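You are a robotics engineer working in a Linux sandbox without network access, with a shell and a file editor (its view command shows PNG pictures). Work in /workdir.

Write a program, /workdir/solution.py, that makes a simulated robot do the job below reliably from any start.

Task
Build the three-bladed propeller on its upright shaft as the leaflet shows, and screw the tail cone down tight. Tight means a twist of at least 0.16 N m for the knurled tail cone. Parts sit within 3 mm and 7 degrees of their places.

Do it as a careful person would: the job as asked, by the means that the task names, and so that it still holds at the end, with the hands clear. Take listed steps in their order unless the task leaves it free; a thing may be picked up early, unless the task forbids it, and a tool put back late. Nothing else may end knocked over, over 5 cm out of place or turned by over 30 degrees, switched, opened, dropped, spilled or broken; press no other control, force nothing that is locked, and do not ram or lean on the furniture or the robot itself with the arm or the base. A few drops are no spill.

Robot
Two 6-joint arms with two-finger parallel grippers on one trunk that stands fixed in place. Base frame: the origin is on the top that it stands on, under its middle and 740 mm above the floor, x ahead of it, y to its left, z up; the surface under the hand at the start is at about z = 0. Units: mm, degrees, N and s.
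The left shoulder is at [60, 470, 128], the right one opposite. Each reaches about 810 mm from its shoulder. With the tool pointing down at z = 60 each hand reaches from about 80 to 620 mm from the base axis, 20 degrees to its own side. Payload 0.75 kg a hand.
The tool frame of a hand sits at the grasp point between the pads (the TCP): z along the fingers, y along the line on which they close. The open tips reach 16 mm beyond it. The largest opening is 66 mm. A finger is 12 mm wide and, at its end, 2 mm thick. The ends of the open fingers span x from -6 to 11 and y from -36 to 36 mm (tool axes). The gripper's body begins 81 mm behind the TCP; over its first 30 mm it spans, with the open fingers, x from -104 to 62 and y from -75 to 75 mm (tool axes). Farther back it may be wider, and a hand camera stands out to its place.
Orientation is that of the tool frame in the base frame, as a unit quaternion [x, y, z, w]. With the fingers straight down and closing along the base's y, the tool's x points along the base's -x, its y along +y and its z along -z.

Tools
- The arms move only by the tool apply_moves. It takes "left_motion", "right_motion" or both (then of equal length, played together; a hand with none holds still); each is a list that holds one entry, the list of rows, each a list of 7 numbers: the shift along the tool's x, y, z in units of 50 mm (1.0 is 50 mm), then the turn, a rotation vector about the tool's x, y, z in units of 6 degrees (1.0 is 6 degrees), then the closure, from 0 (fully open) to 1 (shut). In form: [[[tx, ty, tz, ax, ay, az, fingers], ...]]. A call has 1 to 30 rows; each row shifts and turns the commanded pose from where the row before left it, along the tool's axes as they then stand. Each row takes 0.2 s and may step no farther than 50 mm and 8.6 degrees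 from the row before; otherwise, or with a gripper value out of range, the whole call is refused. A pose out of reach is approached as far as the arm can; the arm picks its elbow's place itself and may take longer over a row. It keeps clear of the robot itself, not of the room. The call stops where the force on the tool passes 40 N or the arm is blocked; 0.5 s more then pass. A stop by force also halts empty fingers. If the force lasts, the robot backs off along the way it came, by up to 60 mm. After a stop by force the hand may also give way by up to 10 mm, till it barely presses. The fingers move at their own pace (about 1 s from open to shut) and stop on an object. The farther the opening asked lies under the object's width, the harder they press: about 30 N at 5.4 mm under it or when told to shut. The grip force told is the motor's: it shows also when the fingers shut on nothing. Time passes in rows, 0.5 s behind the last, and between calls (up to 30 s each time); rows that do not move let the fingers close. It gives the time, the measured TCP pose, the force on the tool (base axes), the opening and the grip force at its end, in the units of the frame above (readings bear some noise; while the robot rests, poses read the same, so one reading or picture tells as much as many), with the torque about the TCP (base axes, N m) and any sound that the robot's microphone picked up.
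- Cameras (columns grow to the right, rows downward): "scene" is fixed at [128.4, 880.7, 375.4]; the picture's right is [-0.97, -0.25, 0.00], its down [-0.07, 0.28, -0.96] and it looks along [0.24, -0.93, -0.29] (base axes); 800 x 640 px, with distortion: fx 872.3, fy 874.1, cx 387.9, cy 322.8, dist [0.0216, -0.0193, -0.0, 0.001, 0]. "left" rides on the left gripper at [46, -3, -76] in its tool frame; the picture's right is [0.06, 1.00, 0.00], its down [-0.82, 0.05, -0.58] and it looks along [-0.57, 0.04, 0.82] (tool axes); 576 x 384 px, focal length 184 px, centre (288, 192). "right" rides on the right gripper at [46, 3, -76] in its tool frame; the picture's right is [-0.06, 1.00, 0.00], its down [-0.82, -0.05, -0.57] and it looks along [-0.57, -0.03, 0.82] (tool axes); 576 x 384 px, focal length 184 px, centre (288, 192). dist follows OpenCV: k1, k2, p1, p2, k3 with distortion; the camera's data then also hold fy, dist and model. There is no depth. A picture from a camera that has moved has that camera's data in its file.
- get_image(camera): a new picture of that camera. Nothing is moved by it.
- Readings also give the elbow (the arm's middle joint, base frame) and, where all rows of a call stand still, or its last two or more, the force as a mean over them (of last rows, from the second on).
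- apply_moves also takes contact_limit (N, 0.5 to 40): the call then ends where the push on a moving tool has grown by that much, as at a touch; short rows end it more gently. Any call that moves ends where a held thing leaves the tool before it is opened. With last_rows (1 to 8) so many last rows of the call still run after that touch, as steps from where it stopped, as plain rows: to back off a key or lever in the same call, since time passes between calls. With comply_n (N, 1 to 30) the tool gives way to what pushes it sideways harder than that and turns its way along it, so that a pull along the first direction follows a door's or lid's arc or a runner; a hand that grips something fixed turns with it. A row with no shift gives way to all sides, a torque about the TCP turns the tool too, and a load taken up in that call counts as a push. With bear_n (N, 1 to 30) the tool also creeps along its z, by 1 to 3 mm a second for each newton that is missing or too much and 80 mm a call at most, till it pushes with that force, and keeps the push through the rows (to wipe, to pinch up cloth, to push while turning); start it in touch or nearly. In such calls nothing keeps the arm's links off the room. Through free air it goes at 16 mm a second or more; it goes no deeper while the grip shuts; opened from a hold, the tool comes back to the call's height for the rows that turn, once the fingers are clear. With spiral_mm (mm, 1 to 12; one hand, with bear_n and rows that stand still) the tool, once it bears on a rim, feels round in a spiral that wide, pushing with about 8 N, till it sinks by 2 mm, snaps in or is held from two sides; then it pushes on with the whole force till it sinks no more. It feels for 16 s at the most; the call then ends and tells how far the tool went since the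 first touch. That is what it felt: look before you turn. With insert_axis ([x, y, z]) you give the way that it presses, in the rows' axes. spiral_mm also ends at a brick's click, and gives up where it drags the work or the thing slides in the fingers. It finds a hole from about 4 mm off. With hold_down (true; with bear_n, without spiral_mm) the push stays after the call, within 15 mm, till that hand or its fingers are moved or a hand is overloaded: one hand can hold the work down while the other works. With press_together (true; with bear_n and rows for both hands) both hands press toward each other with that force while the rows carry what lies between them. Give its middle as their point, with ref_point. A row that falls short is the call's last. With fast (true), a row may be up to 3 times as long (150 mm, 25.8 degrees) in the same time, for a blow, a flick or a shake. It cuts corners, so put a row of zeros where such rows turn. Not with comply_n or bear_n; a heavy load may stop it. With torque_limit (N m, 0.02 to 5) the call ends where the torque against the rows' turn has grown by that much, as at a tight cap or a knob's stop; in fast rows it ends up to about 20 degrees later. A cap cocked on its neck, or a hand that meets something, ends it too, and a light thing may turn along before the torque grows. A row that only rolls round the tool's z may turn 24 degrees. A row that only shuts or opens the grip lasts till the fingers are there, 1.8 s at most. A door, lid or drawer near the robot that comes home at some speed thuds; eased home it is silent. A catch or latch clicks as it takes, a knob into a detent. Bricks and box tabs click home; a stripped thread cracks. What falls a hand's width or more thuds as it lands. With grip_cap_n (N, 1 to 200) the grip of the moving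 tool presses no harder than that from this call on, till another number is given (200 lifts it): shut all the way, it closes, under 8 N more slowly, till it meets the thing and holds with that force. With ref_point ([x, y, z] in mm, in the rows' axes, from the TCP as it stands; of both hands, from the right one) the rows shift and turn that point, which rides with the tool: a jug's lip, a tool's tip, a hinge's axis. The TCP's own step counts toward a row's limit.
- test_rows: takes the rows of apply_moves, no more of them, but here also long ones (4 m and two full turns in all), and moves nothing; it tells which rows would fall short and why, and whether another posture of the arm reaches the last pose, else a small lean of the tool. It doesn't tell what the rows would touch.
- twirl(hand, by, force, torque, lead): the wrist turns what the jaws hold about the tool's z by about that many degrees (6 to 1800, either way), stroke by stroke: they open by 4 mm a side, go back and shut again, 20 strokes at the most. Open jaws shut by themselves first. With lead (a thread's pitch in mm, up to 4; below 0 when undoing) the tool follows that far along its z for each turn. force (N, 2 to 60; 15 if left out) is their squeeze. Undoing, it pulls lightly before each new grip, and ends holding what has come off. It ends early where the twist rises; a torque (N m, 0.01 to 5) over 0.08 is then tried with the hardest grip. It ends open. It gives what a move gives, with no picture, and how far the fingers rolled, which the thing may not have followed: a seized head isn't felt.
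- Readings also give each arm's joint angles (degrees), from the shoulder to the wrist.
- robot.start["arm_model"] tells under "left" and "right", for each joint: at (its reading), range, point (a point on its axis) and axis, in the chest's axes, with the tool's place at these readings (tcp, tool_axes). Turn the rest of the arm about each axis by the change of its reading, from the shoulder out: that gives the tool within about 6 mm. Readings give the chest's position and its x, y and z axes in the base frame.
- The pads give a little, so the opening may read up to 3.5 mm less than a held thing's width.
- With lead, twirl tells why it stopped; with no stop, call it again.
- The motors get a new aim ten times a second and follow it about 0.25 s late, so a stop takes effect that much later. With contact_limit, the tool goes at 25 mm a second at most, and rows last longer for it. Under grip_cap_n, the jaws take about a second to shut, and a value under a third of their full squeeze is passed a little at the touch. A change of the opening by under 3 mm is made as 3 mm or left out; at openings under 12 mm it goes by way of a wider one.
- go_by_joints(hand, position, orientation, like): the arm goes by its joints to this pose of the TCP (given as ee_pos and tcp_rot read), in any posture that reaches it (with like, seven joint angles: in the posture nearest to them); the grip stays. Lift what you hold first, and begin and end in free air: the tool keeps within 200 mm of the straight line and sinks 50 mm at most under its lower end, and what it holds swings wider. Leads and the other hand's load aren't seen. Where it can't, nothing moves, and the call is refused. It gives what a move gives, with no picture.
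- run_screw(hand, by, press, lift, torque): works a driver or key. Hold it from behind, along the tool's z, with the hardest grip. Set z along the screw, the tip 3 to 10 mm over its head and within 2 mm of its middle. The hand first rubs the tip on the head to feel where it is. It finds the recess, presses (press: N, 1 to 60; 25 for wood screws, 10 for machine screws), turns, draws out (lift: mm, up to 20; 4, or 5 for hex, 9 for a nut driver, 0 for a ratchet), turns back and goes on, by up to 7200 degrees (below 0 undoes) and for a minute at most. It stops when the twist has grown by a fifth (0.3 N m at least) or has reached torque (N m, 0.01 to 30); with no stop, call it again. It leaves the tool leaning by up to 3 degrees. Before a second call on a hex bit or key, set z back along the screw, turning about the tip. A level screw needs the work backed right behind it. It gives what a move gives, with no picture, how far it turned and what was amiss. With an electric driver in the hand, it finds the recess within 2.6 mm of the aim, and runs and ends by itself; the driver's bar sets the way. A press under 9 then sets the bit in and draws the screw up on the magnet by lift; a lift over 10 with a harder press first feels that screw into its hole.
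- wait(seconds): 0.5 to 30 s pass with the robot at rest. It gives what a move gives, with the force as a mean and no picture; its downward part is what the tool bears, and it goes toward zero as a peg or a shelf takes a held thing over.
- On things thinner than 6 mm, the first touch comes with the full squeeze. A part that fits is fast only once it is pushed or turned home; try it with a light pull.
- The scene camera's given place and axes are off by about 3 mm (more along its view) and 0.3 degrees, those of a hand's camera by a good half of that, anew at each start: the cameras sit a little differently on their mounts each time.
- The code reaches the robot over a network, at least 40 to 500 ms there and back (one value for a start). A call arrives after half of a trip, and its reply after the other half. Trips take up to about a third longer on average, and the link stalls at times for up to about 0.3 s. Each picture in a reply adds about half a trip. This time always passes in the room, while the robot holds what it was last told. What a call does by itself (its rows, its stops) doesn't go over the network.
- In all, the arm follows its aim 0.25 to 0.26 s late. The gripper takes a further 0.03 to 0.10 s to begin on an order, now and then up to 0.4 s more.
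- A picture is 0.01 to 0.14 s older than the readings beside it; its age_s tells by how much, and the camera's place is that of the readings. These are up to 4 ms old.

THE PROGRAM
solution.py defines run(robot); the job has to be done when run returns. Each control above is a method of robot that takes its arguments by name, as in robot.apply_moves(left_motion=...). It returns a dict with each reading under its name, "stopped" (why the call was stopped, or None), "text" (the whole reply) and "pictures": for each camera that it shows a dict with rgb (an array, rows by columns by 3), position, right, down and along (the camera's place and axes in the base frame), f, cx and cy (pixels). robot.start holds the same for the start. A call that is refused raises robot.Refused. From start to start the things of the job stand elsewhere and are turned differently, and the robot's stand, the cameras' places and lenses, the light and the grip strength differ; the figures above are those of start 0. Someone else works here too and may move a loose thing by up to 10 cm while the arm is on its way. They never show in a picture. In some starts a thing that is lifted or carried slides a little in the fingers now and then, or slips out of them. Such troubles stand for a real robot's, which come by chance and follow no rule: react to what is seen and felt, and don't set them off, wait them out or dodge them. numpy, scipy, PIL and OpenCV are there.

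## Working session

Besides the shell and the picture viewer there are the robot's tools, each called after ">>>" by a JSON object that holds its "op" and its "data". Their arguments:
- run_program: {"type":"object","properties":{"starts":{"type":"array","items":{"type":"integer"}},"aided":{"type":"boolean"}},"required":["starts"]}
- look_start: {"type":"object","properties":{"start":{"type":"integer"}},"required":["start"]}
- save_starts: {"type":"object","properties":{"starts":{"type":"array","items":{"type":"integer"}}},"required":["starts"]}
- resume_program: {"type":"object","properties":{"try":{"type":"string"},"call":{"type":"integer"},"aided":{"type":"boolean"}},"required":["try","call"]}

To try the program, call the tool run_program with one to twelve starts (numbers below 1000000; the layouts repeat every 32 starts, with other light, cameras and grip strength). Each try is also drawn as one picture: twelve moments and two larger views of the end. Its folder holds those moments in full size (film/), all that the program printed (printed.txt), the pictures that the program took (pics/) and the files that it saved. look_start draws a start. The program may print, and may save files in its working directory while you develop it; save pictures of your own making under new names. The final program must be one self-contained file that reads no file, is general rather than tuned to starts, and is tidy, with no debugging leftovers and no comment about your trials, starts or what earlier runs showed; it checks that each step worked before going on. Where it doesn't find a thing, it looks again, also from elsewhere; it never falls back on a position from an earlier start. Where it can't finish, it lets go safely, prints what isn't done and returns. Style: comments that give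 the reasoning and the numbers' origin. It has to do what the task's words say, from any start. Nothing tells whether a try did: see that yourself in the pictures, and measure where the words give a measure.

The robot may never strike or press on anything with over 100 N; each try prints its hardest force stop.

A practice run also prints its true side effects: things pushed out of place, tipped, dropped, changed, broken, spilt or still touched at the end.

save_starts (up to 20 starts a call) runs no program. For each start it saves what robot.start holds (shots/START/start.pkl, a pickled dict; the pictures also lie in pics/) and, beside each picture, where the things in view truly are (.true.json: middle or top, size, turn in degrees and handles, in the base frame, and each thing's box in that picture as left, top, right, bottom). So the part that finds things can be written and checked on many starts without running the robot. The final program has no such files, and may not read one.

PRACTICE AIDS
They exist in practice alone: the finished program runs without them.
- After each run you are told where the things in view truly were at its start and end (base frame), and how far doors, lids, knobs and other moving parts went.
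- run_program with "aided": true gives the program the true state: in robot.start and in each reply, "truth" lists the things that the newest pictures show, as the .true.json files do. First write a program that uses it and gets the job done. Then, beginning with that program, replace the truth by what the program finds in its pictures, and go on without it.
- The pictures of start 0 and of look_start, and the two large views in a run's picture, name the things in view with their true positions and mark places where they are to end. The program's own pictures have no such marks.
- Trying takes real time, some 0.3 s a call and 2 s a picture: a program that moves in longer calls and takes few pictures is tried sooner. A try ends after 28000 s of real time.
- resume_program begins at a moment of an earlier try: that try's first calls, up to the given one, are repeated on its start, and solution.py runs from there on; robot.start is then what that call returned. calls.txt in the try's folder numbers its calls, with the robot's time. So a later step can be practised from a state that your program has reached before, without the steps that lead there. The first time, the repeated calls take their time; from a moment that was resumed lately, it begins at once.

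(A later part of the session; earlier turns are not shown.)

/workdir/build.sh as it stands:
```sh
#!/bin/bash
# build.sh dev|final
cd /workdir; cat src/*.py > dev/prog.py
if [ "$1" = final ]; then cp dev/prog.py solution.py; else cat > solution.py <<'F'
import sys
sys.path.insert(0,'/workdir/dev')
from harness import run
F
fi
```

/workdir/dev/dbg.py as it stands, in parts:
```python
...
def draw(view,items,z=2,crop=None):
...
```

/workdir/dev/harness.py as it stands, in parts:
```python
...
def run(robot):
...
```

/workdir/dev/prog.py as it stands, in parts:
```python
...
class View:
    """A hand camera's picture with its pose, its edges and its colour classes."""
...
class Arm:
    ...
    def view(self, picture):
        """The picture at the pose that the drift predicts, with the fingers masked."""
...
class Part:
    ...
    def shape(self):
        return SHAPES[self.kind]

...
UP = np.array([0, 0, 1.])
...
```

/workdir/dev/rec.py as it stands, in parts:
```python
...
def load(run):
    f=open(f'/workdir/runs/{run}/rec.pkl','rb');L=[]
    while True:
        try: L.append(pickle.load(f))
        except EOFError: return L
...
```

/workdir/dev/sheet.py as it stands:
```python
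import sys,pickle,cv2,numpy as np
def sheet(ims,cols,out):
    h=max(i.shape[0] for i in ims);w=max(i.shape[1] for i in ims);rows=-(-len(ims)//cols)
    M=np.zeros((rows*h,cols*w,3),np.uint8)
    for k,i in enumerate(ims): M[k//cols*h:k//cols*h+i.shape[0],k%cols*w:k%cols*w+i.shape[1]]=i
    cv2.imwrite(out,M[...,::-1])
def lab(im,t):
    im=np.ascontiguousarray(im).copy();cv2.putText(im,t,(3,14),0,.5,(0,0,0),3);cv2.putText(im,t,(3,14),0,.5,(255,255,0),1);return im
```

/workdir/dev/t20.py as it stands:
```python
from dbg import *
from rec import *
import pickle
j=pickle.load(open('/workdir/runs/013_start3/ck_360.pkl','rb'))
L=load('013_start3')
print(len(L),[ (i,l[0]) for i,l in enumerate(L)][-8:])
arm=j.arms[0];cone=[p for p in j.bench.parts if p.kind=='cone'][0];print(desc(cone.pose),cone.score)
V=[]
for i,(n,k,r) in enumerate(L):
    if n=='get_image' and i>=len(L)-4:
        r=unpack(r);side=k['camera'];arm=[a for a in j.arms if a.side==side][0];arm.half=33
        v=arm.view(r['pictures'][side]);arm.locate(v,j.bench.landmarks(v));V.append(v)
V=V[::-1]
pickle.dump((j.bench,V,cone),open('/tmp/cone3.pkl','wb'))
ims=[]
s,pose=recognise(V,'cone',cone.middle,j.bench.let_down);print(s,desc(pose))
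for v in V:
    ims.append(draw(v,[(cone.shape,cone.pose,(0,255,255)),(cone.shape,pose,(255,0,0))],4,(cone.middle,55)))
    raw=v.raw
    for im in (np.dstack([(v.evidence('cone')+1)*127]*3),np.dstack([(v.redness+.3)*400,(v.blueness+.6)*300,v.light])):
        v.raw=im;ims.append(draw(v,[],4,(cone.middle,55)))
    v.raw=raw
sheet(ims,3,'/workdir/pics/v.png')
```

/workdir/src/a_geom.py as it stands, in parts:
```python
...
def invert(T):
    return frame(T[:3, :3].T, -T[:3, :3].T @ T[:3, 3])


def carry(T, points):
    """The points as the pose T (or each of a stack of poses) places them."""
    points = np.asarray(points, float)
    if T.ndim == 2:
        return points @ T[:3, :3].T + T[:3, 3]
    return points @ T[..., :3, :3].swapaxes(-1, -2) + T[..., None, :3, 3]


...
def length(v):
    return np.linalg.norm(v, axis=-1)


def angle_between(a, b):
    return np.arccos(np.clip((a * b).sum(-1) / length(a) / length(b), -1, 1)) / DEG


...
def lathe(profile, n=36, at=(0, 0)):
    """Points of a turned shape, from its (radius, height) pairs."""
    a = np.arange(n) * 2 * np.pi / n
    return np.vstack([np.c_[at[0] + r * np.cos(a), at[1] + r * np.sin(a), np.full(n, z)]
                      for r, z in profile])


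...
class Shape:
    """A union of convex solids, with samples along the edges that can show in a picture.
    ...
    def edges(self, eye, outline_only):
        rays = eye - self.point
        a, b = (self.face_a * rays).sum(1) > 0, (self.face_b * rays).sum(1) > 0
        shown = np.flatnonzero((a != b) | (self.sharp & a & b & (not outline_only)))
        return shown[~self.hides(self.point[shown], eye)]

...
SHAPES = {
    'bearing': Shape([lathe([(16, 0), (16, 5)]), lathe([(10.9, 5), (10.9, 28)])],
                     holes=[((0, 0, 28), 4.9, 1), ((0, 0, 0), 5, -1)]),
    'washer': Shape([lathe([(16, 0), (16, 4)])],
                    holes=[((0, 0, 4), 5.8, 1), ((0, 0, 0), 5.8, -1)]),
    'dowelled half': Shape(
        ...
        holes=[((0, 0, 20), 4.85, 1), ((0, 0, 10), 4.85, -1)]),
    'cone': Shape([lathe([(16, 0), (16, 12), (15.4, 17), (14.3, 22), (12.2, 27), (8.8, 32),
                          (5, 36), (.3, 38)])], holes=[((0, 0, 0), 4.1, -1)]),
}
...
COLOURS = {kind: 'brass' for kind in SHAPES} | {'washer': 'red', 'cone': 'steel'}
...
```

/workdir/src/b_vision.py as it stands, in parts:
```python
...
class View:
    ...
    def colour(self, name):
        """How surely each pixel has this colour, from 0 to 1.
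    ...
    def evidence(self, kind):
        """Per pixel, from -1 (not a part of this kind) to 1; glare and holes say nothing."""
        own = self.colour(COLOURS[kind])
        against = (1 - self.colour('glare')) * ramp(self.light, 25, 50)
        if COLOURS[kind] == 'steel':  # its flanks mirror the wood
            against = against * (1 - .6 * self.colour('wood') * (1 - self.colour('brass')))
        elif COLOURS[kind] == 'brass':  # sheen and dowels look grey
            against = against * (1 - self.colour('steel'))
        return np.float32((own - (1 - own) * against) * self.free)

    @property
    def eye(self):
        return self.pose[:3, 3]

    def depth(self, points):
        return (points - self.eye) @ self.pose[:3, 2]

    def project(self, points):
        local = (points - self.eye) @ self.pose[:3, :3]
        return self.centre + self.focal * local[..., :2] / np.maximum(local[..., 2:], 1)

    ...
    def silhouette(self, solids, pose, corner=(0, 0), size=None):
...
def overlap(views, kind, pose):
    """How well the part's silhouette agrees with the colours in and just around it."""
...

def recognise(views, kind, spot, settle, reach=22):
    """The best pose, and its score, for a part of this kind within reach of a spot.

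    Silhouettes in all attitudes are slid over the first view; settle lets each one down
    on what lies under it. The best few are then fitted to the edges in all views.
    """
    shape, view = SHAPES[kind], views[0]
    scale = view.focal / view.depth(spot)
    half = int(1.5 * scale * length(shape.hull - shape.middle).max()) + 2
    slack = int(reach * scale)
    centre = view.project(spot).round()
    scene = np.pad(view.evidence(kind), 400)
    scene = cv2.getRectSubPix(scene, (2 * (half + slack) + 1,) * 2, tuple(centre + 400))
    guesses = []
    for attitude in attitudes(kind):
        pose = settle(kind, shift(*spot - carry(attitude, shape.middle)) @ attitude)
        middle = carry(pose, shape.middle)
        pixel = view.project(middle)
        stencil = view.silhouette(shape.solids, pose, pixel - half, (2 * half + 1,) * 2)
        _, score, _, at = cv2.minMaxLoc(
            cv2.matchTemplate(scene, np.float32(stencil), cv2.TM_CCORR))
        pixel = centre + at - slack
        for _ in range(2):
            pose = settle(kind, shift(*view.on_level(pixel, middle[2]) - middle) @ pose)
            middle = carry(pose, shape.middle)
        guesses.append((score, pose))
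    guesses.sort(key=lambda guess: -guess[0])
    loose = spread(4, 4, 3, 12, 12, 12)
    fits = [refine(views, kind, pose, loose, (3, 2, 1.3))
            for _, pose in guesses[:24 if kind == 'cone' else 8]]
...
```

>>> {"op": "run_program", "data": {"starts": [12,13,14,15,16,17,18,19,20,21,22,23]}}

```text
start 12: the program ran to its end; ended at 119 s after 64 calls; force stops 0; side effects: none; picture: runs/014_start12/film.png
truly, at the start (base frame, mm): flanged stern bearing middle [396.0, 208.0, 26.0], turned -147.0 degrees; red thrust washer middle [270.0, 180.0, 22.0], turned -90.0 degrees; dowelled hub half middle [421.0, 42.0, 23.0], turned 76.0 degrees; propeller vane middle [216.0, -238.0, 14.0], turned -38.0 degrees; propeller vane middle [342.0, -204.0, 18.0], turned -52.0 degrees; propeller vane middle [486.0, -167.0, 10.0], turned -106.0 degrees; toothed hub half middle [478.0, -50.0, 20.0], turned -162.0 degrees; knurled tail cone middle [407.0, 151.0, 26.0], turned -166.0 degrees; blue shaft block middle [320.0, -25.0, 64.0], turned -90.0 degrees; propeller board middle [345.0, -25.0, 18.0], turned -90.0 degrees; propeller leaflet middle [628.0, -28.0, 133.0], turned -90.0 degrees; yellow duster middle [328.0, 456.0, 13.0], its own corners [[216.0, 380.0, 1.0], [433.0, 386.0, 1.0], [429.0, 541.0, 1.0], [228.0, 540.0, 1.0]], 40% lying open
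truly, at the end (base frame, mm): flanged stern bearing middle [396.0, 208.0, 26.0], turned -147.0 degrees; red thrust washer middle [270.0, 180.0, 22.0], turned -90.0 degrees; dowelled hub half middle [421.0, 42.0, 23.0], turned 76.0 degrees; propeller vane middle [216.0, -238.0, 14.0], turned -38.0 degrees; propeller vane middle [342.0, -204.0, 18.0], turned -52.0 degrees; propeller vane middle [486.0, -167.0, 10.0], turned -106.0 degrees; toothed hub half middle [478.0, -50.0, 20.0], turned -162.0 degrees; knurled tail cone middle [407.0, 151.0, 26.0], turned -166.0 degrees; yellow duster middle [328.0, 456.0, 13.0], its own corners [[216.0, 380.0, 1.0], [433.0, 386.0, 1.0], [429.0, 541.0, 1.0], [228.0, 540.0, 1.0]], 40% lying open; red tape gun middle [344.0, 729.0, 29.0], turned 10.0 degrees; propeller leaflet middle [628.0, -28.0, 133.0], turned -90.0 degrees; blue shaft block middle [320.0, -25.0, 64.0], turned -90.0 degrees

start 13: the program ran to its end; ended at 110 s after 62 calls; force stops 0; side effects: none; picture: runs/014_start13/film.png
truly, at the start (base frame, mm): flanged stern bearing middle [304.0, 338.0, 26.0], turned -63.0 degrees; red thrust washer middle [270.0, 280.0, 22.0], turned -90.0 degrees; dowelled hub half middle [430.0, 166.0, 23.0], turned 6.0 degrees; propeller vane middle [221.0, 104.0, 16.0], turned -96.0 degrees; propeller vane middle [332.0, -132.0, 18.0], turned 83.0 degrees; propeller vane middle [431.0, 63.0, 18.0], turned 177.0 degrees; toothed hub half middle [443.0, 294.0, 22.0], turned -161.0 degrees; knurled tail cone middle [377.0, 308.0, 26.0], turned 90.0 degrees; blue shaft block middle [320.0, 75.0, 64.0], turned -90.0 degrees; propeller board middle [345.0, 75.0, 18.0], turned -90.0 degrees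; yellow duster middle [329.0, 556.0, 13.0], its own corners [[216.0, 480.0, 1.0], [433.0, 486.0, 1.0], [429.0, 641.0, 1.0], [228.0, 640.0, 1.0]], 40% lying open; propeller leaflet middle [611.0, 86.0, 133.0], turned -94.0 degrees
truly, at the end (base frame, mm): flanged stern bearing middle [304.0, 338.0, 26.0], turned -63.0 degrees; red thrust washer middle [270.0, 280.0, 22.0], turned -90.0 degrees; dowelled hub half middle [430.0, 166.0, 23.0], turned 6.0 degrees; propeller vane middle [221.0, 104.0, 16.0], turned -96.0 degrees; propeller vane middle [332.0, -132.0, 18.0], turned 83.0 degrees; propeller vane middle [431.0, 63.0, 18.0], turned 177.0 degrees; toothed hub half middle [443.0, 294.0, 22.0], turned -161.0 degrees; knurled tail cone middle [377.0, 308.0, 26.0], turned 90.0 degrees; yellow duster middle [329.0, 556.0, 13.0], its own corners [[216.0, 480.0, 1.0], [433.0, 486.0, 1.0], [429.0, 641.0, 1.0], [228.0, 640.0, 1.0]], 40% lying open; propeller leaflet middle [611.0, 86.0, 133.0], turned -94.0 degrees; blue shaft block middle [320.0, 75.0, 64.0], turned -90.0 degrees; propeller board middle [345.0, 75.0, 18.0], turned -90.0 degrees

start 14: the program ran to its end; ended at 120 s after 60 calls; force stops 0; side effects: none; picture: runs/014_start14/film.png
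truly, at the start (base frame, mm): flanged stern bearing middle [342.0, -24.0, 26.0], turned 75.0 degrees; red thrust washer middle [270.0, 280.0, 22.0], turned -90.0 degrees; dowelled hub half middle [454.0, -14.0, 23.0], turned 38.0 degrees; propeller vane middle [298.0, -107.0, 18.0], turned 168.0 degrees; propeller vane middle [376.0, -200.0, 16.0], turned -167.0 degrees; propeller vane middle [452.0, 160.0, 15.0], turned -177.0 degrees; toothed hub half middle [461.0, 82.0, 22.0], turned -96.0 degrees; knurled tail cone middle [440.0, 250.0, 26.0], turned -86.0 degrees; blue shaft block middle [320.0, 75.0, 64.0], turned -90.0 degrees; propeller board middle [345.0, 75.0, 18.0], turned -90.0 degrees; propeller leaflet middle [616.0, 183.0, 133.0], turned -89.0 degrees
truly, at the end (base frame, mm): flanged stern bearing middle [342.0, -24.0, 26.0], turned 75.0 degrees; red thrust washer middle [270.0, 280.0, 22.0], turned -90.0 degrees; dowelled hub half middle [454.0, -14.0, 23.0], turned 38.0 degrees; propeller vane middle [298.0, -107.0, 18.0], turned 168.0 degrees; propeller vane middle [376.0, -200.0, 16.0], turned -167.0 degrees; propeller vane middle [452.0, 160.0, 15.0], turned -177.0 degrees; toothed hub half middle [461.0, 82.0, 22.0], turned -96.0 degrees; knurled tail cone middle [440.0, 250.0, 26.0], turned -86.0 degrees; yellow duster middle [328.0, 556.0, 13.0], its own corners [[216.0, 480.0, 1.0], [433.0, 486.0, 1.0], [429.0, 641.0, 1.0], [228.0, 640.0, 1.0]], 40% lying open; propeller leaflet middle [616.0, 183.0, 133.0], turned -89.0 degrees; blue shaft block middle [320.0, 75.0, 64.0], turned -90.0 degrees; propeller board middle [345.0, 75.0, 18.0], turned -90.0 degrees

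start 15: the program ran to its end; ended at 126 s after 61 calls; force stops 0; side effects: none; picture: runs/014_start15/film.png
truly, at the start (base frame, mm): flanged stern bearing middle [228.0, 231.0, 26.0], turned -29.0 degrees; red thrust washer middle [270.0, 180.0, 22.0], turned -90.0 degrees; dowelled hub half middle [436.0, -39.0, 23.0], turned 54.0 degrees; propeller vane middle [191.0, -243.0, 6.0], turned 107.0 degrees; propeller vane middle [343.0, -197.0, 30.0], turned -90.0 degrees; propeller vane middle [440.0, 48.0, 18.0], turned 154.0 degrees; toothed hub half middle [478.0, 197.0, 18.0], turned -7.0 degrees; knurled tail cone middle [418.0, 131.0, 26.0], turned 98.0 degrees; blue shaft block middle [320.0, -25.0, 64.0], turned -90.0 degrees; propeller board middle [345.0, -25.0, 18.0], turned -90.0 degrees; yellow duster middle [329.0, 456.0, 13.0], its own corners [[216.0, 380.0, 1.0], [433.0, 386.0, 1.0], [429.0, 541.0, 1.0], [228.0, 540.0, 1.0]], 40% lying open; propeller leaflet middle [621.0, -33.0, 133.0], turned -91.0 degrees
truly, at the end (base frame, mm): flanged stern bearing middle [228.0, 231.0, 26.0], turned -29.0 degrees; red thrust washer middle [270.0, 180.0, 22.0], turned -90.0 degrees; dowelled hub half middle [436.0, -39.0, 23.0], turned 54.0 degrees; propeller vane middle [343.0, -197.0, 30.0], turned -90.0 degrees; propeller vane middle [440.0, 48.0, 18.0], turned 154.0 degrees; toothed hub half middle [478.0, 197.0, 18.0], turned -7.0 degrees; knurled tail cone middle [418.0, 131.0, 26.0], turned 98.0 degrees; yellow duster middle [329.0, 456.0, 13.0], its own corners [[216.0, 380.0, 1.0], [433.0, 386.0, 1.0], [429.0, 541.0, 1.0], [228.0, 540.0, 1.0]], 40% lying open; red tape gun middle [344.0, 729.0, 29.0],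 turned 10.0 degrees; propeller leaflet middle [621.0, -33.0, 133.0], turned -91.0 degrees; blue shaft block middle [320.0, -25.0, 64.0], turned -90.0 degrees; propeller board middle [345.0, -25.0, 18.0], turned -90.0 degrees

start 16: the program ran to its end; ended at 111 s after 61 calls; force stops 0; side effects: none; picture: runs/014_start16/film.png
truly, at the start (base frame, mm): flanged stern bearing middle [264.0, 223.0, 26.0], turned -171.0 degrees; red thrust washer middle [270.0, 280.0, 22.0], turned -90.0 degrees; dowelled hub half middle [424.0, 141.0, 23.0], turned 115.0 degrees; propeller vane middle [173.0, 65.0, 6.0], turned 75.0 degrees; propeller vane middle [316.0, -198.0, 16.0], turned -170.0 degrees; propeller vane middle [441.0, -15.0, 18.0], turned -36.0 degrees; toothed hub half middle [382.0, 300.0, 22.0], turned -157.0 degrees; knurled tail cone middle [484.0, 236.0, 16.0], turned -160.0 degrees; blue shaft block middle [320.0, 75.0, 64.0], turned -90.0 degrees; propeller board middle [345.0, 75.0, 18.0], turned -90.0 degrees; propeller leaflet middle [626.0, 86.0, 133.0], turned -89.0 degrees; yellow duster middle [328.0, 556.0, 13.0], its own corners [[216.0, 480.0, 1.0], [433.0, 486.0, 1.0], [429.0, 641.0, 1.0], [228.0, 640.0, 1.0]], 40% lying open
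truly, at the end (base frame, mm): flanged stern bearing middle [264.0, 223.0, 26.0], turned -171.0 degrees; red thrust washer middle [270.0, 280.0, 22.0], turned -90.0 degrees; dowelled hub half middle [424.0, 141.0, 23.0], turned 115.0 degrees; propeller vane middle [173.0, 65.0, 6.0], turned 75.0 degrees; propeller vane middle [316.0, -198.0, 16.0], turned -170.0 degrees; propeller vane middle [441.0, -15.0, 18.0], turned -36.0 degrees; toothed hub half middle [382.0, 300.0, 22.0], turned -157.0 degrees; knurled tail cone middle [484.0, 236.0, 16.0], turned -160.0 degrees; propeller leaflet middle [626.0, 86.0, 133.0], turned -89.0 degrees; blue shaft block middle [320.0, 75.0, 64.0], turned -90.0 degrees; propeller board middle [345.0, 75.0, 18.0], turned -90.0 degrees

start 17: the program ran to its end; ended at 124 s after 64 calls; force stops 0; side effects: none; picture: runs/014_start17/film.png
truly, at the start (base frame, mm): flanged stern bearing middle [342.0, 275.0, 26.0], turned 98.0 degrees; red thrust washer middle [270.0, 230.0, 22.0], turned -90.0 degrees; dowelled hub half middle [435.0, 105.0, 23.0], turned 81.0 degrees; propeller vane middle [264.0, -189.0, 18.0], turned -104.0 degrees; propeller vane middle [423.0, -242.0, 16.0], turned -28.0 degrees; propeller vane middle [450.0, -146.0, 17.0], turned 2.0 degrees; toothed hub half middle [408.0, 234.0, 22.0], turned 7.0 degrees; knurled tail cone middle [454.0, -33.0, 26.0], turned -45.0 degrees; blue shaft block middle [320.0, 25.0, 64.0], turned -90.0 degrees; propeller board middle [345.0, 25.0, 18.0], turned -90.0 degrees; propeller leaflet middle [621.0, 33.0, 133.0], turned -93.0 degrees; yellow duster middle [329.0, 506.0, 13.0], its own corners [[216.0, 430.0, 1.0], [433.0, 436.0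, 1.0], [429.0, 591.0, 1.0], [228.0, 590.0, 1.0]], 40% lying open
truly, at the end (base frame, mm): flanged stern bearing middle [342.0, 275.0, 26.0], turned 98.0 degrees; red thrust washer middle [270.0, 230.0, 22.0], turned -90.0 degrees; dowelled hub half middle [422.0, 44.0, 23.0], turned 80.0 degrees; propeller vane middle [264.0, -189.0, 18.0], turned -104.0 degrees; propeller vane middle [423.0, -242.0, 16.0], turned -28.0 degrees; propeller vane middle [450.0, -146.0, 17.0], turned 2.0 degrees; toothed hub half middle [408.0, 234.0, 22.0], turned 7.0 degrees; knurled tail cone middle [454.0, -33.0, 26.0], turned -45.0 degrees; yellow duster middle [329.0, 506.0, 13.0], its own corners [[216.0, 430.0, 1.0], [433.0, 436.0, 1.0], [429.0, 591.0, 1.0], [228.0, 590.0, 1.0]], 40% lying open; propeller leaflet middle [621.0, 33.0, 133.0], turned -93.0 degrees; red tape gun middle [344.0, 779.0, 29.0], turned 10.0 degrees; blue shaft block middle [320.0, 25.0, 64.0], turned -90.0 degrees

start 18: the program ran to its end; ended at 117 s after 58 calls; force stops 0; side effects: none; picture: runs/014_start18/film.png
truly, at the start (base frame, mm): flanged stern bearing middle [188.0, 187.0, 14.0], turned -80.0 degrees; red thrust washer middle [270.0, 180.0, 22.0], turned -90.0 degrees; dowelled hub half middle [460.0, 7.0, 23.0], turned 103.0 degrees; propeller vane middle [183.0, -64.0, 6.0], turned -128.0 degrees; propeller vane middle [313.0, -218.0, 18.0], turned 131.0 degrees; propeller vane middle [457.0, -224.0, 18.0], turned 113.0 degrees; toothed hub half middle [402.0, 101.0, 22.0], turned 174.0 degrees; knurled tail cone middle [455.0, -120.0, 26.0], turned -17.0 degrees; blue shaft block middle [320.0, -25.0, 64.0], turned -90.0 degrees; propeller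 board middle [345.0, -25.0, 18.0], turned -90.0 degrees; propeller leaflet middle [613.0, -28.0, 133.0], turned -91.0 degrees; yellow duster middle [328.0, 456.0, 13.0], its own corners [[216.0, 380.0, 1.0], [433.0, 386.0, 1.0], [429.0, 541.0, 1.0], [228.0, 540.0, 1.0]], 40% lying open
truly, at the end (base frame, mm): flanged stern bearing middle [188.0, 187.0, 14.0], turned -80.0 degrees; red thrust washer middle [270.0, 180.0, 22.0], turned -90.0 degrees; dowelled hub half middle [460.0, 7.0, 23.0], turned 103.0 degrees; propeller vane middle [183.0, -64.0, 6.0], turned -128.0 degrees; propeller vane middle [313.0, -218.0, 18.0], turned 131.0 degrees; propeller vane middle [457.0, -224.0, 18.0], turned 113.0 degrees; toothed hub half middle [402.0, 101.0, 22.0], turned 174.0 degrees; knurled tail cone middle [455.0, -120.0, 26.0], turned -17.0 degrees; yellow duster middle [328.0, 456.0, 13.0], its own corners [[216.0, 380.0, 1.0], [433.0, 386.0, 1.0], [429.0, 541.0, 1.0], [228.0, 540.0, 1.0]], 40% lying open; propeller leaflet middle [613.0, -28.0, 133.0], turned -91.0 degrees; blue shaft block middle [320.0, -25.0, 64.0], turned -90.0 degrees

start 19: the program ran to its end; ended at 135 s after 58 calls; force stops 0; side effects: none; picture: runs/014_start19/film.png
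truly, at the start (base frame, mm): flanged stern bearing middle [232.0, 88.0, 26.0], turned 176.0 degrees; red thrust washer middle [270.0, 180.0, 22.0], turned -90.0 degrees; dowelled hub half middle [442.0, -107.0, 23.0], turned 165.0 degrees; propeller vane middle [170.0, -15.0, 6.0], turned 123.0 degrees; propeller vane middle [347.0, -219.0, 18.0], turned -64.0 degrees; propeller vane middle [460.0, -242.0, 17.0], turned 28.0 degrees; toothed hub half middle [442.0, 192.0, 22.0], turned 81.0 degrees; knurled tail cone middle [443.0, -1.0, 26.0], turned 67.0 degrees; blue shaft block middle [320.0, -25.0, 64.0], turned -90.0 degrees; propeller board middle [345.0, -25.0, 18.0], turned -90.0 degrees; propeller leaflet middle [619.0, -10.0, 133.0], turned -89.0 degrees; yellow duster middle [328.0, 456.0, 13.0], its own corners [[216.0, 380.0, 1.0], [433.0, 386.0, 1.0], [429.0, 541.0, 1.0], [228.0, 540.0, 1.0]], 40% lying open
truly, at the end (base frame, mm): flanged stern bearing middle [232.0, 88.0, 26.0], turned 176.0 degrees; red thrust washer middle [270.0, 180.0, 22.0], turned -90.0 degrees; dowelled hub half middle [442.0, -107.0, 23.0], turned 165.0 degrees; propeller vane middle [170.0, -15.0, 6.0], turned 123.0 degrees; propeller vane middle [347.0, -219.0, 18.0], turned -64.0 degrees; propeller vane middle [460.0, -242.0, 17.0], turned 28.0 degrees; toothed hub half middle [376.0, 170.0, 22.0], turned 76.0 degrees; knurled tail cone middle [443.0, -1.0, 26.0], turned 67.0 degrees; blue shaft block middle [320.0, -25.0, 64.0], turned -90.0 degrees; propeller board middle [345.0, -25.0, 18.0], turned -90.0 degrees; propeller leaflet middle [619.0, -10.0, 133.0], turned -89.0 degrees

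start 20: the program ran to its end; ended at 122 s after 60 calls; force stops 0; side effects: none; picture: runs/014_start20/film.png
truly, at the start (base frame, mm): flanged stern bearing middle [270.0, 105.0, 26.0], turned -90.0 degrees; red thrust washer middle [270.0, 180.0, 22.0], turned -90.0 degrees; dowelled hub half middle [431.0, -33.0, 23.0], turned 158.0 degrees; propeller vane middle [171.0, -32.0, 6.0], turned 106.0 degrees; propeller vane middle [342.0, -230.0, 18.0], turned 167.0 degrees; propeller vane middle [463.0, 75.0, 16.0], turned -8.0 degrees; toothed hub half middle [399.0, 199.0, 22.0], turned -1.0 degrees; knurled tail cone middle [503.0, 159.0, 14.0], turned 8.0 degrees; blue shaft block middle [320.0, -25.0, 64.0], turned -90.0 degrees; propeller board middle [345.0, -25.0, 18.0], turned -90.0 degrees; yellow duster middle [328.0, 456.0, 13.0], its own corners [[216.0, 380.0, 1.0], [433.0, 386.0, 1.0], [429.0, 541.0, 1.0], [228.0, 540.0, 1.0]], 40% lying open; propeller leaflet middle [621.0, -61.0, 133.0], turned -92.0 degrees
truly, at the end (base frame, mm): flanged stern bearing middle [270.0, 105.0, 26.0], turned -90.0 degrees; red thrust washer middle [270.0, 180.0, 22.0], turned -90.0 degrees; dowelled hub half middle [431.0, -33.0, 23.0], turned 158.0 degrees; propeller vane middle [171.0, -32.0, 6.0], turned 106.0 degrees; propeller vane middle [342.0, -230.0, 18.0], turned 167.0 degrees; propeller vane middle [463.0, 75.0, 16.0], turned -8.0 degrees; toothed hub half middle [399.0, 199.0, 22.0], turned -1.0 degrees; knurled tail cone middle [503.0, 159.0, 14.0], turned 8.0 degrees; propeller leaflet middle [621.0, -61.0, 133.0], turned -92.0 degrees; blue shaft block middle [320.0, -25.0, 64.0], turned -90.0 degrees; propeller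 board middle [345.0, -25.0, 18.0], turned -90.0 degrees

start 21: the program ran to its end; ended at 108 s after 54 calls; force stops 0; side effects: none; picture: runs/014_start21/film.png
truly, at the start (base frame, mm): flanged stern bearing middle [362.0, 210.0, 20.0], turned -71.0 degrees; red thrust washer middle [220.0, 130.0, 22.0], turned -90.0 degrees; dowelled hub half middle [435.0, 2.0, 18.0], turned -11.0 degrees; propeller vane middle [123.0, -147.0, 6.0], turned -59.0 degrees; propeller vane middle [293.0, -247.0, 30.0], turned -90.0 degrees; propeller vane middle [410.0, -117.0, 16.0], turned -145.0 degrees; toothed hub half middle [372.0, 102.0, 22.0], turned 164.0 degrees; knurled tail cone middle [444.0, 94.0, 14.0], turned 101.0 degrees; blue shaft block middle [270.0, -75.0, 64.0], turned -90.0 degrees; propeller board middle [295.0, -75.0, 18.0], turned -90.0 degrees; propeller leaflet middle [575.0, -75.0, 133.0], turned -90.0 degrees; yellow duster middle [279.0, 406.0, 13.0], its own corners [[166.0, 330.0, 1.0], [383.0, 336.0, 1.0], [379.0, 491.0, 1.0], [178.0, 490.0, 1.0]], 40% lying open
truly, at the end (base frame, mm): flanged stern bearing middle [362.0, 210.0, 20.0], turned -71.0 degrees; red thrust washer middle [220.0, 130.0, 22.0], turned -90.0 degrees; dowelled hub half middle [435.0, 2.0, 18.0], turned -11.0 degrees; propeller vane middle [123.0, -147.0, 6.0], turned -59.0 degrees; propeller vane middle [293.0, -247.0, 30.0], turned -90.0 degrees; propeller vane middle [410.0, -117.0, 16.0], turned -145.0 degrees; toothed hub half middle [372.0, 102.0, 22.0], turned 164.0 degrees; knurled tail cone middle [444.0, 94.0, 14.0], turned 101.0 degrees; yellow duster middle [279.0, 406.0, 13.0], its own corners [[166.0, 330.0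, 1.0], [383.0, 336.0, 1.0], [379.0, 491.0, 1.0], [178.0, 490.0, 1.0]], 40% lying open; propeller leaflet middle [575.0, -75.0, 133.0], turned -90.0 degrees; blue shaft block middle [270.0, -75.0, 64.0], turned -90.0 degrees; propeller board middle [295.0, -75.0, 18.0], turned -90.0 degrees

start 22: the program ran to its end; ended at 105 s after 51 calls; force stops 0; side effects: none; picture: runs/014_start22/film.png
truly, at the start (base frame, mm): flanged stern bearing middle [301.0, 204.0, 26.0], turned -157.0 degrees; red thrust washer middle [270.0, 280.0, 22.0], turned -90.0 degrees; dowelled hub half middle [479.0, 291.0, 20.0], turned 27.0 degrees; propeller vane middle [214.0, -164.0, 13.0], turned 11.0 degrees; propeller vane middle [343.0, -97.0, 30.0], turned -90.0 degrees; propeller vane middle [467.0, 24.0, 15.0], turned -12.0 degrees; toothed hub half middle [360.0, 290.0, 22.0], turned -90.0 degrees; knurled tail cone middle [512.0, 174.0, 14.0], turned 2.0 degrees; blue shaft block middle [320.0, 75.0, 64.0], turned -90.0 degrees; propeller board middle [345.0, 75.0, 18.0], turned -90.0 degrees; yellow duster middle [329.0, 556.0, 13.0], its own corners [[216.0, 480.0, 1.0], [433.0, 486.0, 1.0], [429.0, 641.0, 1.0], [228.0, 640.0, 1.0]], 40% lying open
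truly, at the end (base frame, mm): flanged stern bearing middle [301.0, 204.0, 26.0], turned -157.0 degrees; red thrust washer middle [270.0, 280.0, 22.0], turned -90.0 degrees; dowelled hub half middle [479.0, 291.0, 20.0], turned 27.0 degrees; propeller vane middle [343.0, -97.0, 30.0], turned -90.0 degrees; propeller vane middle [467.0, 24.0, 15.0], turned -12.0 degrees; toothed hub half middle [360.0, 290.0, 22.0], turned -90.0 degrees; knurled tail cone middle [512.0, 174.0, 14.0], turned 2.0 degrees; blue shaft block middle [320.0, 75.0, 64.0], turned -90.0 degrees; propeller board middle [345.0, 75.0, 18.0], turned -90.0 degrees; propeller leaflet middle [625.0, 44.0, 133.0], turned -90.0 degrees

start 23: the program ran to its end; ended at 129 s after 62 calls; force stops 0; side effects: none; picture: runs/014_start23/film.png
truly, at the start (base frame, mm): flanged stern bearing middle [296.0, 157.0, 26.0], turned 73.0 degrees; red thrust washer middle [270.0, 230.0, 22.0], turned -90.0 degrees; dowelled hub half middle [436.0, 24.0, 23.0], turned -121.0 degrees; propeller vane middle [204.0, -156.0, 9.0], turned 88.0 degrees; propeller vane middle [343.0, -147.0, 30.0], turned -90.0 degrees; propeller vane middle [416.0, -186.0, 18.0], turned -109.0 degrees; toothed hub half middle [447.0, 249.0, 22.0], turned -176.0 degrees; knurled tail cone middle [451.0, -38.0, 26.0], turned 50.0 degrees; blue shaft block middle [320.0, 25.0, 64.0], turned -90.0 degrees; propeller board middle [345.0, 25.0, 18.0], turned -90.0 degrees; propeller leaflet middle [612.0, 60.0, 133.0], turned -91.0 degrees; yellow duster middle [329.0, 506.0, 13.0], its own corners [[216.0, 430.0, 1.0], [433.0, 436.0, 1.0], [429.0, 591.0, 1.0], [228.0, 590.0, 1.0]], 40% lying open
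truly, at the end (base frame, mm): flanged stern bearing middle [296.0, 157.0, 26.0], turned 73.0 degrees; red thrust washer middle [270.0, 230.0, 22.0], turned -90.0 degrees; dowelled hub half middle [436.0, 24.0, 23.0], turned -121.0 degrees; propeller vane middle [204.0, -156.0, 9.0], turned 88.0 degrees; propeller vane middle [343.0, -147.0, 30.0], turned -90.0 degrees; propeller vane middle [416.0, -186.0, 18.0], turned -109.0 degrees; toothed hub half middle [447.0, 249.0, 22.0], turned -176.0 degrees; knurled tail cone middle [451.0, -38.0, 26.0], turned 50.0 degrees; yellow duster middle [329.0, 506.0, 13.0], its own corners [[216.0, 430.0, 1.0], [433.0, 436.0, 1.0], [429.0, 591.0, 1.0], [228.0, 590.0, 1.0]], 40% lying open; propeller leaflet middle [612.0, 60.0, 133.0], turned -91.0 degrees; red tape gun middle [344.0, 779.0, 29.0], turned 10.0 degrees; blue shaft block middle [320.0, 25.0, 64.0], turned -90.0 degrees
```

```bash
cd /workdir && grep -h -E "MISSING|TROUBLE|Error" runs/014_*/log.txt; cat >> dev/dbg.py <<'E'
def heavy(d):
    v=View(dict(rgb=cv2.imdecode(d['png'],1),f=d['f'],cx=d['c'][0],cy=d['c'][1]),d['pose'],d['gain'])
    v.free=np.unpackbits(d['free'])[:330*576].reshape(330,576);v.side=d['side'];return v
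def data(run):
    import pickle
    return pickle.load(open(f'/workdir/runs/{run}/data.pkl','rb'))
E
cat > dev/t21.py <<'E'
from dbg import *
ims=[]
for s in range(12,24):
    D=data(f'014_start{s}')
    for k,pose,x,vs in D['close']:
        if k=='cone':
            c=np.array(x['centre'])+D['off']
            for d in vs[:3]:
                v=heavy(d);ims.append(lab(draw(v,[],3,(c,36)),f"{s} {x['tilt']}"))
sheet(ims,6,'/workdir/pics/v.png')
E
cd dev; python t21.py
```

```text
(no output)
```

View /workdir/pics/v.png

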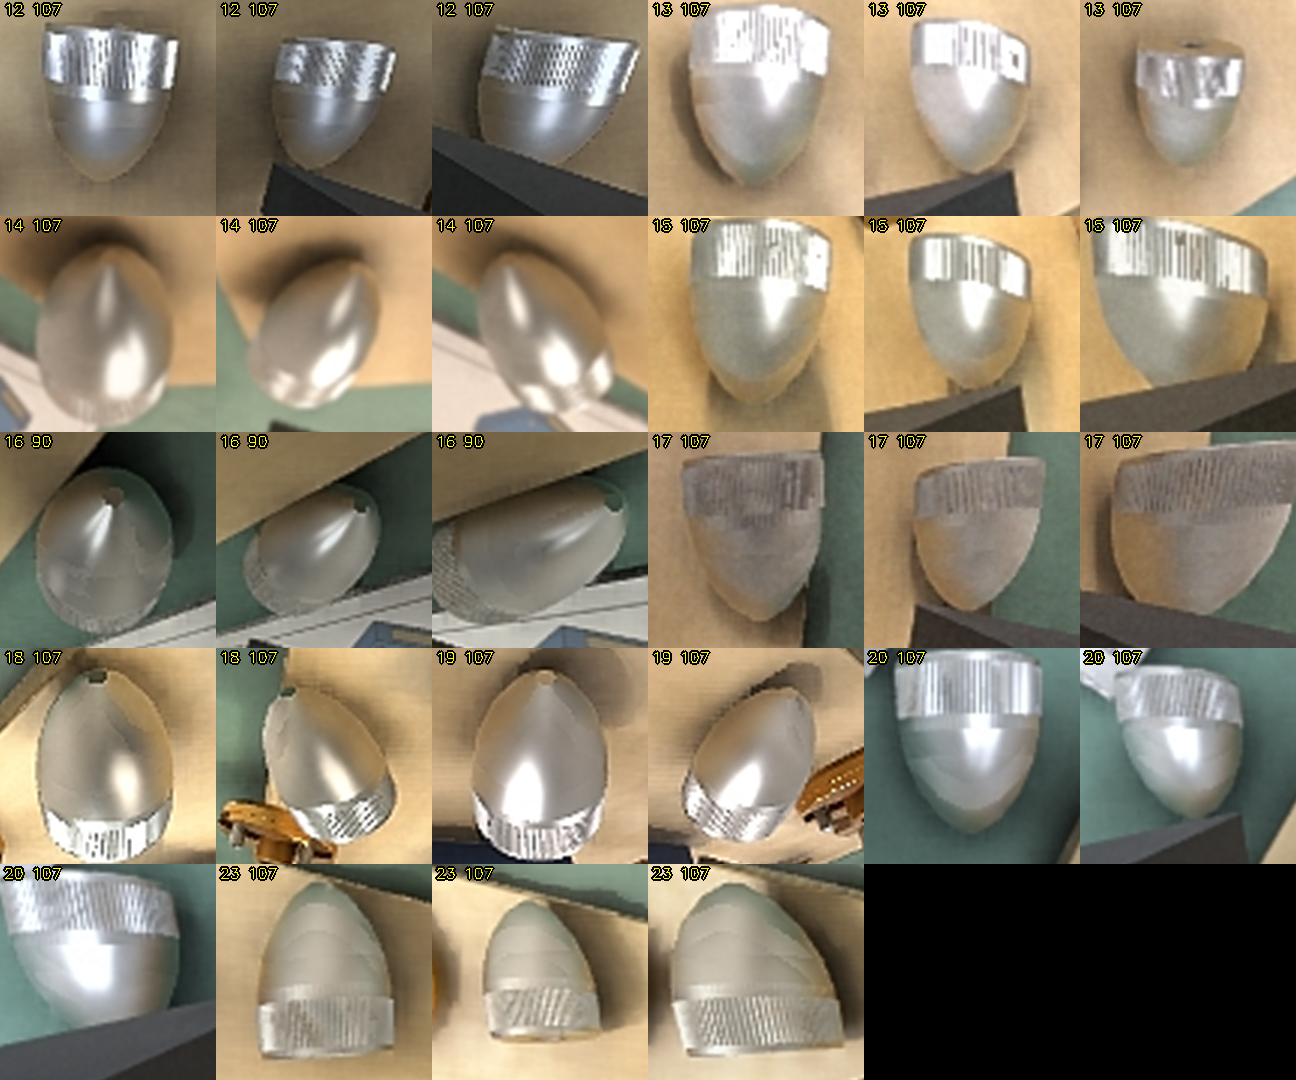

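```bash
cd /workdir && export OMP_NUM_THREADS=1 OPENBLAS_NUM_THREADS=1 && python - <<'E'
import re
p='src/a_geom.py';s=open(p).read()
s=s.replace("""    'cone': Shape([lathe([(16, 0), (16, 12), (15.4, 17), (14.3, 22), (12.2, 27), (8.8, 32),
                          (5, 36), (.3, 38)])], holes=[((0, 0, 0), 4.1, -1)]),""",
"""    'cone': Shape([lathe([(16, 0), (16, 12)]),
                   lathe([(15.5, 12), (15.2, 17), (14.2, 22), (12.2, 27), (8.8, 32), (5, 36),
                          (1.8, 38)])], holes=[((0, 0, 0), 4.1, -1)]),""")
open(p,'w').write(s)
p='src/b_vision.py';s=open(p).read()
s=s.replace("""        if COLOURS[kind] == 'steel':  # its flanks mirror the wood
            against = against * (1 - .6 * self.colour('wood') * (1 - self.colour('brass')))
""","""        if COLOURS[kind] == 'steel':  # it mirrors the wood and the table
            against = against * (.3 + .7 * np.maximum(self.colour('brass'), self.colour('blue')))
""")
s=s.replace("""    @property
    def eye(self):""","""    def grain(self):
        \"\"\"Per pixel, the edges' direction as cosine and sine of twice its angle.\"\"\"
        xx, yy, xy = ((a * b).sum(2) for a, b in ((self.dx, self.dx), (self.dy, self.dy),
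                                                  (self.dx, self.dy)))
        scale = self.free / (xx + yy + (.025 * self.level) ** 2)
        return cv2.GaussianBlur(cv2.merge([(yy - xx) * scale, -2 * xy * scale]), (0, 0), 1.2)

    @property
    def eye(self):""")
s=s.replace("""    scene = np.pad(view.evidence(kind), 400)
    scene = cv2.getRectSubPix(scene, (2 * (half + slack) + 1,) * 2, tuple(centre + 400))
""","""    scene = np.pad(np.dstack([view.evidence(kind), view.grain()]), ((400, 400), (400, 400), (0, 0)))
    scene = cv2.getRectSubPix(scene, (2 * (half + slack) + 1,) * 2, tuple(centre + 400))
""")
s=s.replace("""        stencil = view.silhouette(shape.solids, pose, pixel - half, (2 * half + 1,) * 2)
        _, score, _, at = cv2.minMaxLoc(
            cv2.matchTemplate(scene, np.float32(stencil), cv2.TM_CCORR))
""","""        _, score, _, at = cv2.minMaxLoc(
            cv2.matchTemplate(scene, stencil(view, shape, pose, pixel, half), cv2.TM_CCORR))
""")
s=s.replace("""def recognise(views""","""def stencil(view, shape, pose, centre, half):
    \"\"\"The shape's silhouette and the direction of its edges, to be laid over a view's
    evidence and grain. A pixel of edge counts as much as a band 6 mm wide.\"\"\"
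    image = np.zeros((2 * half + 1, 2 * half + 1, 3), np.float32)
    image[..., 0] = view.silhouette(shape.solids, pose, centre - half, image.shape[:2])
    index = shape.edges(carry(invert(pose), view.eye), False)
    pixels = view.project(carry(pose, shape.point[index]))
    along = view.project(carry(pose, shape.point[index] + shape.tangent[index])) - pixels
    twice = 2 * np.arctan2(along[:, 1], along[:, 0])
    weight = EDGEW * 1.5 * shape.weight[index] * length(along) * view.focal / view.depth(pose[:3, 3])
    x, y = np.int32(pixels - centre + half + .5).clip(0, 2 * half).T
    np.add.at(image[..., 1:], (y, x), weight[:, None] * np.c_[np.cos(twice), np.sin(twice)])
    return image

EDGEW=6

def recognise(views""")
open(p,'w').write(s)
E
./build.sh dev
cat > dev/t_close.py <<'E'
import sys,time
from dbg import *
kinds=[a for a in sys.argv[1:] if not a[0].isdigit() and '=' not in a]
for a in sys.argv[1:]:
    if '=' in a: exec('prog.'+a)
runs=sorted(r.split('/')[-2] for r in glob.glob('/workdir/runs/*/data.pkl'))
def one(run):
    D=data(run);out=[]
    for k,pose,x,vs in D['close']:
        if not any(k.startswith(q) for q in kinds): continue
        V=[heavy(d) for d in vs[:4 if k[0]=='t' else 2]];c=np.array(x['centre'])+D['off'];t=time.time()
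        s,T=recognise(V,k,carry(pose,SHAPES[k].middle),D['bench'].let_down);m=carry(T,SHAPES[k].middle)
        out.append((f"{run[9:]} {k[:4]} {s:.2f} ov {overlap(V,k,T):.2f} err {(m-c).round(1)} tilt {angle_between(T[:3,2],UP):.0f}/{x['tilt']} {time.time()-t:.1f}s",[lab(draw(v,[(SHAPES[k],T,(255,0,0))],3,(m,40)),run[9:]) for v in V[:2]]))
    return out
from multiprocessing import Pool
cv2.setNumThreads(1);ims=[]
with Pool(2) as p:
    for o in p.imap(one,runs):
        for t,im in o: print(t);ims+=im
sheet(ims[:48],8 if len(ims)>24 else 6,'/workdir/pics/v.png')
E
cd dev; python t_close.py cone; python t20.py
```

```text
12 cone 0.86 ov 0.71 err [-0.3  0.5 -0.3] tilt 104/107 0.4s
13 cone 0.89 ov 0.72 err [-0.1 -0.4 -0.4] tilt 105/107 0.5s
14 cone 0.75 ov 0.53 err [-0.  -0.8  0.1] tilt 108/107 0.4s
15 cone 0.93 ov 0.67 err [-0.1  0.5  0.3] tilt 104/107 0.4s
16 cone 0.72 ov 0.52 err [ 2.4 -9.   3.9] tilt 62/90 0.4s
17 cone 0.93 ov 0.70 err [ 0.3 -1.1  1. ] tilt 105/107 0.4s
18 cone 0.86 ov 0.63 err [ 1.  -0.6  0.4] tilt 106/107 0.4s
19 cone 0.92 ov 0.64 err [1.3 1.1 0.4] tilt 106/107 0.5s
20 cone 0.93 ov 0.66 err [ 0.7 -0.8  0.6] tilt 106/107 0.5s
23 cone 0.95 ov 0.68 err [-0.1 -0.1  1.3] tilt 107/107 0.4s
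62 [(54, 'apply_moves'), (55, 'get_image'), (56, 'apply_moves'), (57, 'get_image'), (58, 'apply_moves'), (59, 'get_image'), (60, 'apply_moves'), (61, 'get_image')]
[452.9 104.7  31.6] tilt 99.0 xhead 28.6 zhead -169 0.5752481790581928
0.7435246228691414 [456.3  98.   31.5] tilt 106.3 xhead -6.8 zhead -169
```

```bash
cd /workdir/dev && export OMP_NUM_THREADS=1 OPENBLAS_NUM_THREADS=1 && python t_close.py bear wash dow vane too | sort -k2,2 -s; python t_close.py cone >/dev/null
```

```text
12 bear 1.05 ov 0.76 err [0.1 0.1 0.2] tilt 1/0 0.2s
13 bear 1.07 ov 0.75 err [0.3 0.1 0.7] tilt 1/0 0.2s
14 bear 1.09 ov 0.85 err [ 0.1 -0.1  0.5] tilt 1/0 0.2s
15 bear 1.12 ov 0.83 err [-0.2  0.1  0.5] tilt 2/0 0.2s
16 bear 1.03 ov 0.57 err [-0.   0.4  0.1] tilt 1/0 0.2s
17 bear 1.09 ov 0.69 err [0.1 0.1 0.5] tilt 1/0 0.2s
18 bear 1.08 ov 0.70 err [-1.  -0.4 -0.5] tilt 101/103 0.2s
19 bear 1.12 ov 0.79 err [-0.3  0.4  1.1] tilt 2/0 0.2s
20 bear 1.08 ov 0.79 err [ 0.2 -0.3  0.4] tilt 1/0 0.2s
21 bear 1.03 ov 0.75 err [-0.3  0.1 -0.5] tilt 28/29 0.2s
22 bear 1.09 ov 0.80 err [-0.  -0.   0.6] tilt 2/0 0.2s
23 bear 0.93 ov 0.49 err [0.  0.  0.7] tilt 1/0 0.2s
12 dowe 0.98 ov 0.77 err [0.3 0.3 0.8] tilt 1/0 0.5s
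13 dowe 0.96 ov 0.74 err [0.1 0.1 0.5] tilt 1/0 0.5s
14 dowe 0.89 ov 0.78 err [0.1 0.  0.3] tilt 2/0 0.5s
15 dowe 0.92 ov 0.66 err [-0.  -0.   0.4] tilt 1/0 0.5s
16 dowe 0.99 ov 0.78 err [0.  0.1 0.6] tilt 1/0 0.5s
17 dowe -0.19 ov -0.67 err [  3.4 -32.2   3.9] tilt 149/0 0.5s
18 dowe 1.02 ov 0.78 err [ 0.2 -0.1  0.6] tilt 1/0 0.5s
19 dowe 0.95 ov 0.76 err [-0.2 -0.4  1. ] tilt 0/0 0.5s
20 dowe 0.98 ov 0.67 err [ 0.  -0.1  0.5] tilt 1/0 0.5s
21 dowe 0.91 ov 0.68 err [0.7 0.4 0.7] tilt 20/20 0.5s
23 dowe 0.93 ov 0.80 err [-0.1 -0.3  0.9] tilt 1/0 0.5s
12 toot 1.13 ov 0.87 err [-0.1 -0.2 -0.4] tilt 23/24 0.6s
13 toot 1.13 ov 0.89 err [-0.   0.1  0.3] tilt 1/0 0.7s
14 toot 1.08 ov 0.84 err [ 0.  -0.   0.5] tilt 1/0 0.5s
15 toot 1.17 ov 0.89 err [0.4 0.7 0.2] tilt 19/19 0.5s
16 toot 1.10 ov 0.75 err [0.2 0.  0.4] tilt 0/0 0.6s
17 toot 1.06 ov 0.66 err [ 0.2 -0.   0.3] tilt 0/0 0.6s
18 toot 1.10 ov 0.89 err [0.1 0.  0.3] tilt 1/0 0.6s
19 toot -0.30 ov -0.80 err [ 15.7 -25.2   8.2] tilt 156/0 0.6s
20 toot 1.09 ov 0.79 err [-0.2 -0.1  0.5] tilt 1/0 0.6s
21 toot 1.08 ov 0.86 err [-0.1  0.   0.3] tilt 1/0 0.6s
22 toot 1.08 ov 0.71 err [0.1 0.1 0.3] tilt 0/0 0.7s
23 toot 1.03 ov 0.60 err [-0.1  0.2  0.1] tilt 1/0 0.6s
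12 vane 1.19 ov 0.91 err [ 0.5 -0.3 -0.3] tilt 28/29 1.1s
13 vane 1.06 ov 0.63 err [ 0.2 -0.1  0.1] tilt 19/19 1.0s
14 vane 0.92 ov 0.54 err [ 0.2 -0.2  0.2] tilt 27/29 0.8s
15 vane 1.02 ov 0.66 err [-0.5  0.6  0.1] tilt 18/19 0.8s
16 vane 1.16 ov 0.87 err [-0.4 -0.6  0.4] tilt 52/53 1.0s
17 vane 1.18 ov 0.89 err [ 0.7 -0.   0. ] tilt 24/25 1.0s
18 vane 1.05 ov 0.56 err [ 0.2  0.3 -0.2] tilt 18/19 1.1s
19 vane 1.10 ov 0.89 err [ 0.1 -0.  -0.4] tilt 17/19 0.8s
20 vane 1.17 ov 0.85 err [ 0.5 -0.3  0.3] tilt 35/35 0.8s
21 vane 1.19 ov 0.82 err [-0.3  0.7  0.4] tilt 18/19 0.8s
22 vane 1.21 ov 0.94 err [ 0.2 -0.3 -0.2] tilt 4/3 1.0s
23 vane 1.08 ov 0.75 err [ 0.2  0.1 -0.3] tilt 18/19 1.0s
12 wash 1.15 ov 0.65 err [-0.   0.4  0.2] tilt 1/0 0.1s
13 wash 1.14 ov 0.65 err [ 0.1  0.  -0.1] tilt 1/0 0.1s
14 wash 1.10 ov 0.63 err [ 0.2 -0.1 -0.1] tilt 2/0 0.1s
15 wash 1.14 ov 0.66 err [-0.   0.1  0.4] tilt 1/0 0.1s
16 wash 1.16 ov 0.67 err [ 0.  -0.1  0. ] tilt 1/0 0.1s
17 wash 1.16 ov 0.65 err [ 0.2 -0.2 -0.2] tilt 2/0 0.1s
18 wash 1.11 ov 0.60 err [0.  0.2 0.3] tilt 1/0 0.1s
19 wash 1.13 ov 0.67 err [-0.1  0.   0. ] tilt 1/0 0.1s
20 wash 1.10 ov 0.64 err [-0.5 -0.  -0.9] tilt 2/0 0.1s
21 wash 1.15 ov 0.66 err [-0.  0. -0.] tilt 1/0 0.1s
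22 wash 1.12 ov 0.62 err [-0.   0.1  0.2] tilt 0/0 0.1s
23 wash 1.14 ov 0.66 err [0.  0.  0.4] tilt 1/0 0.1s
```

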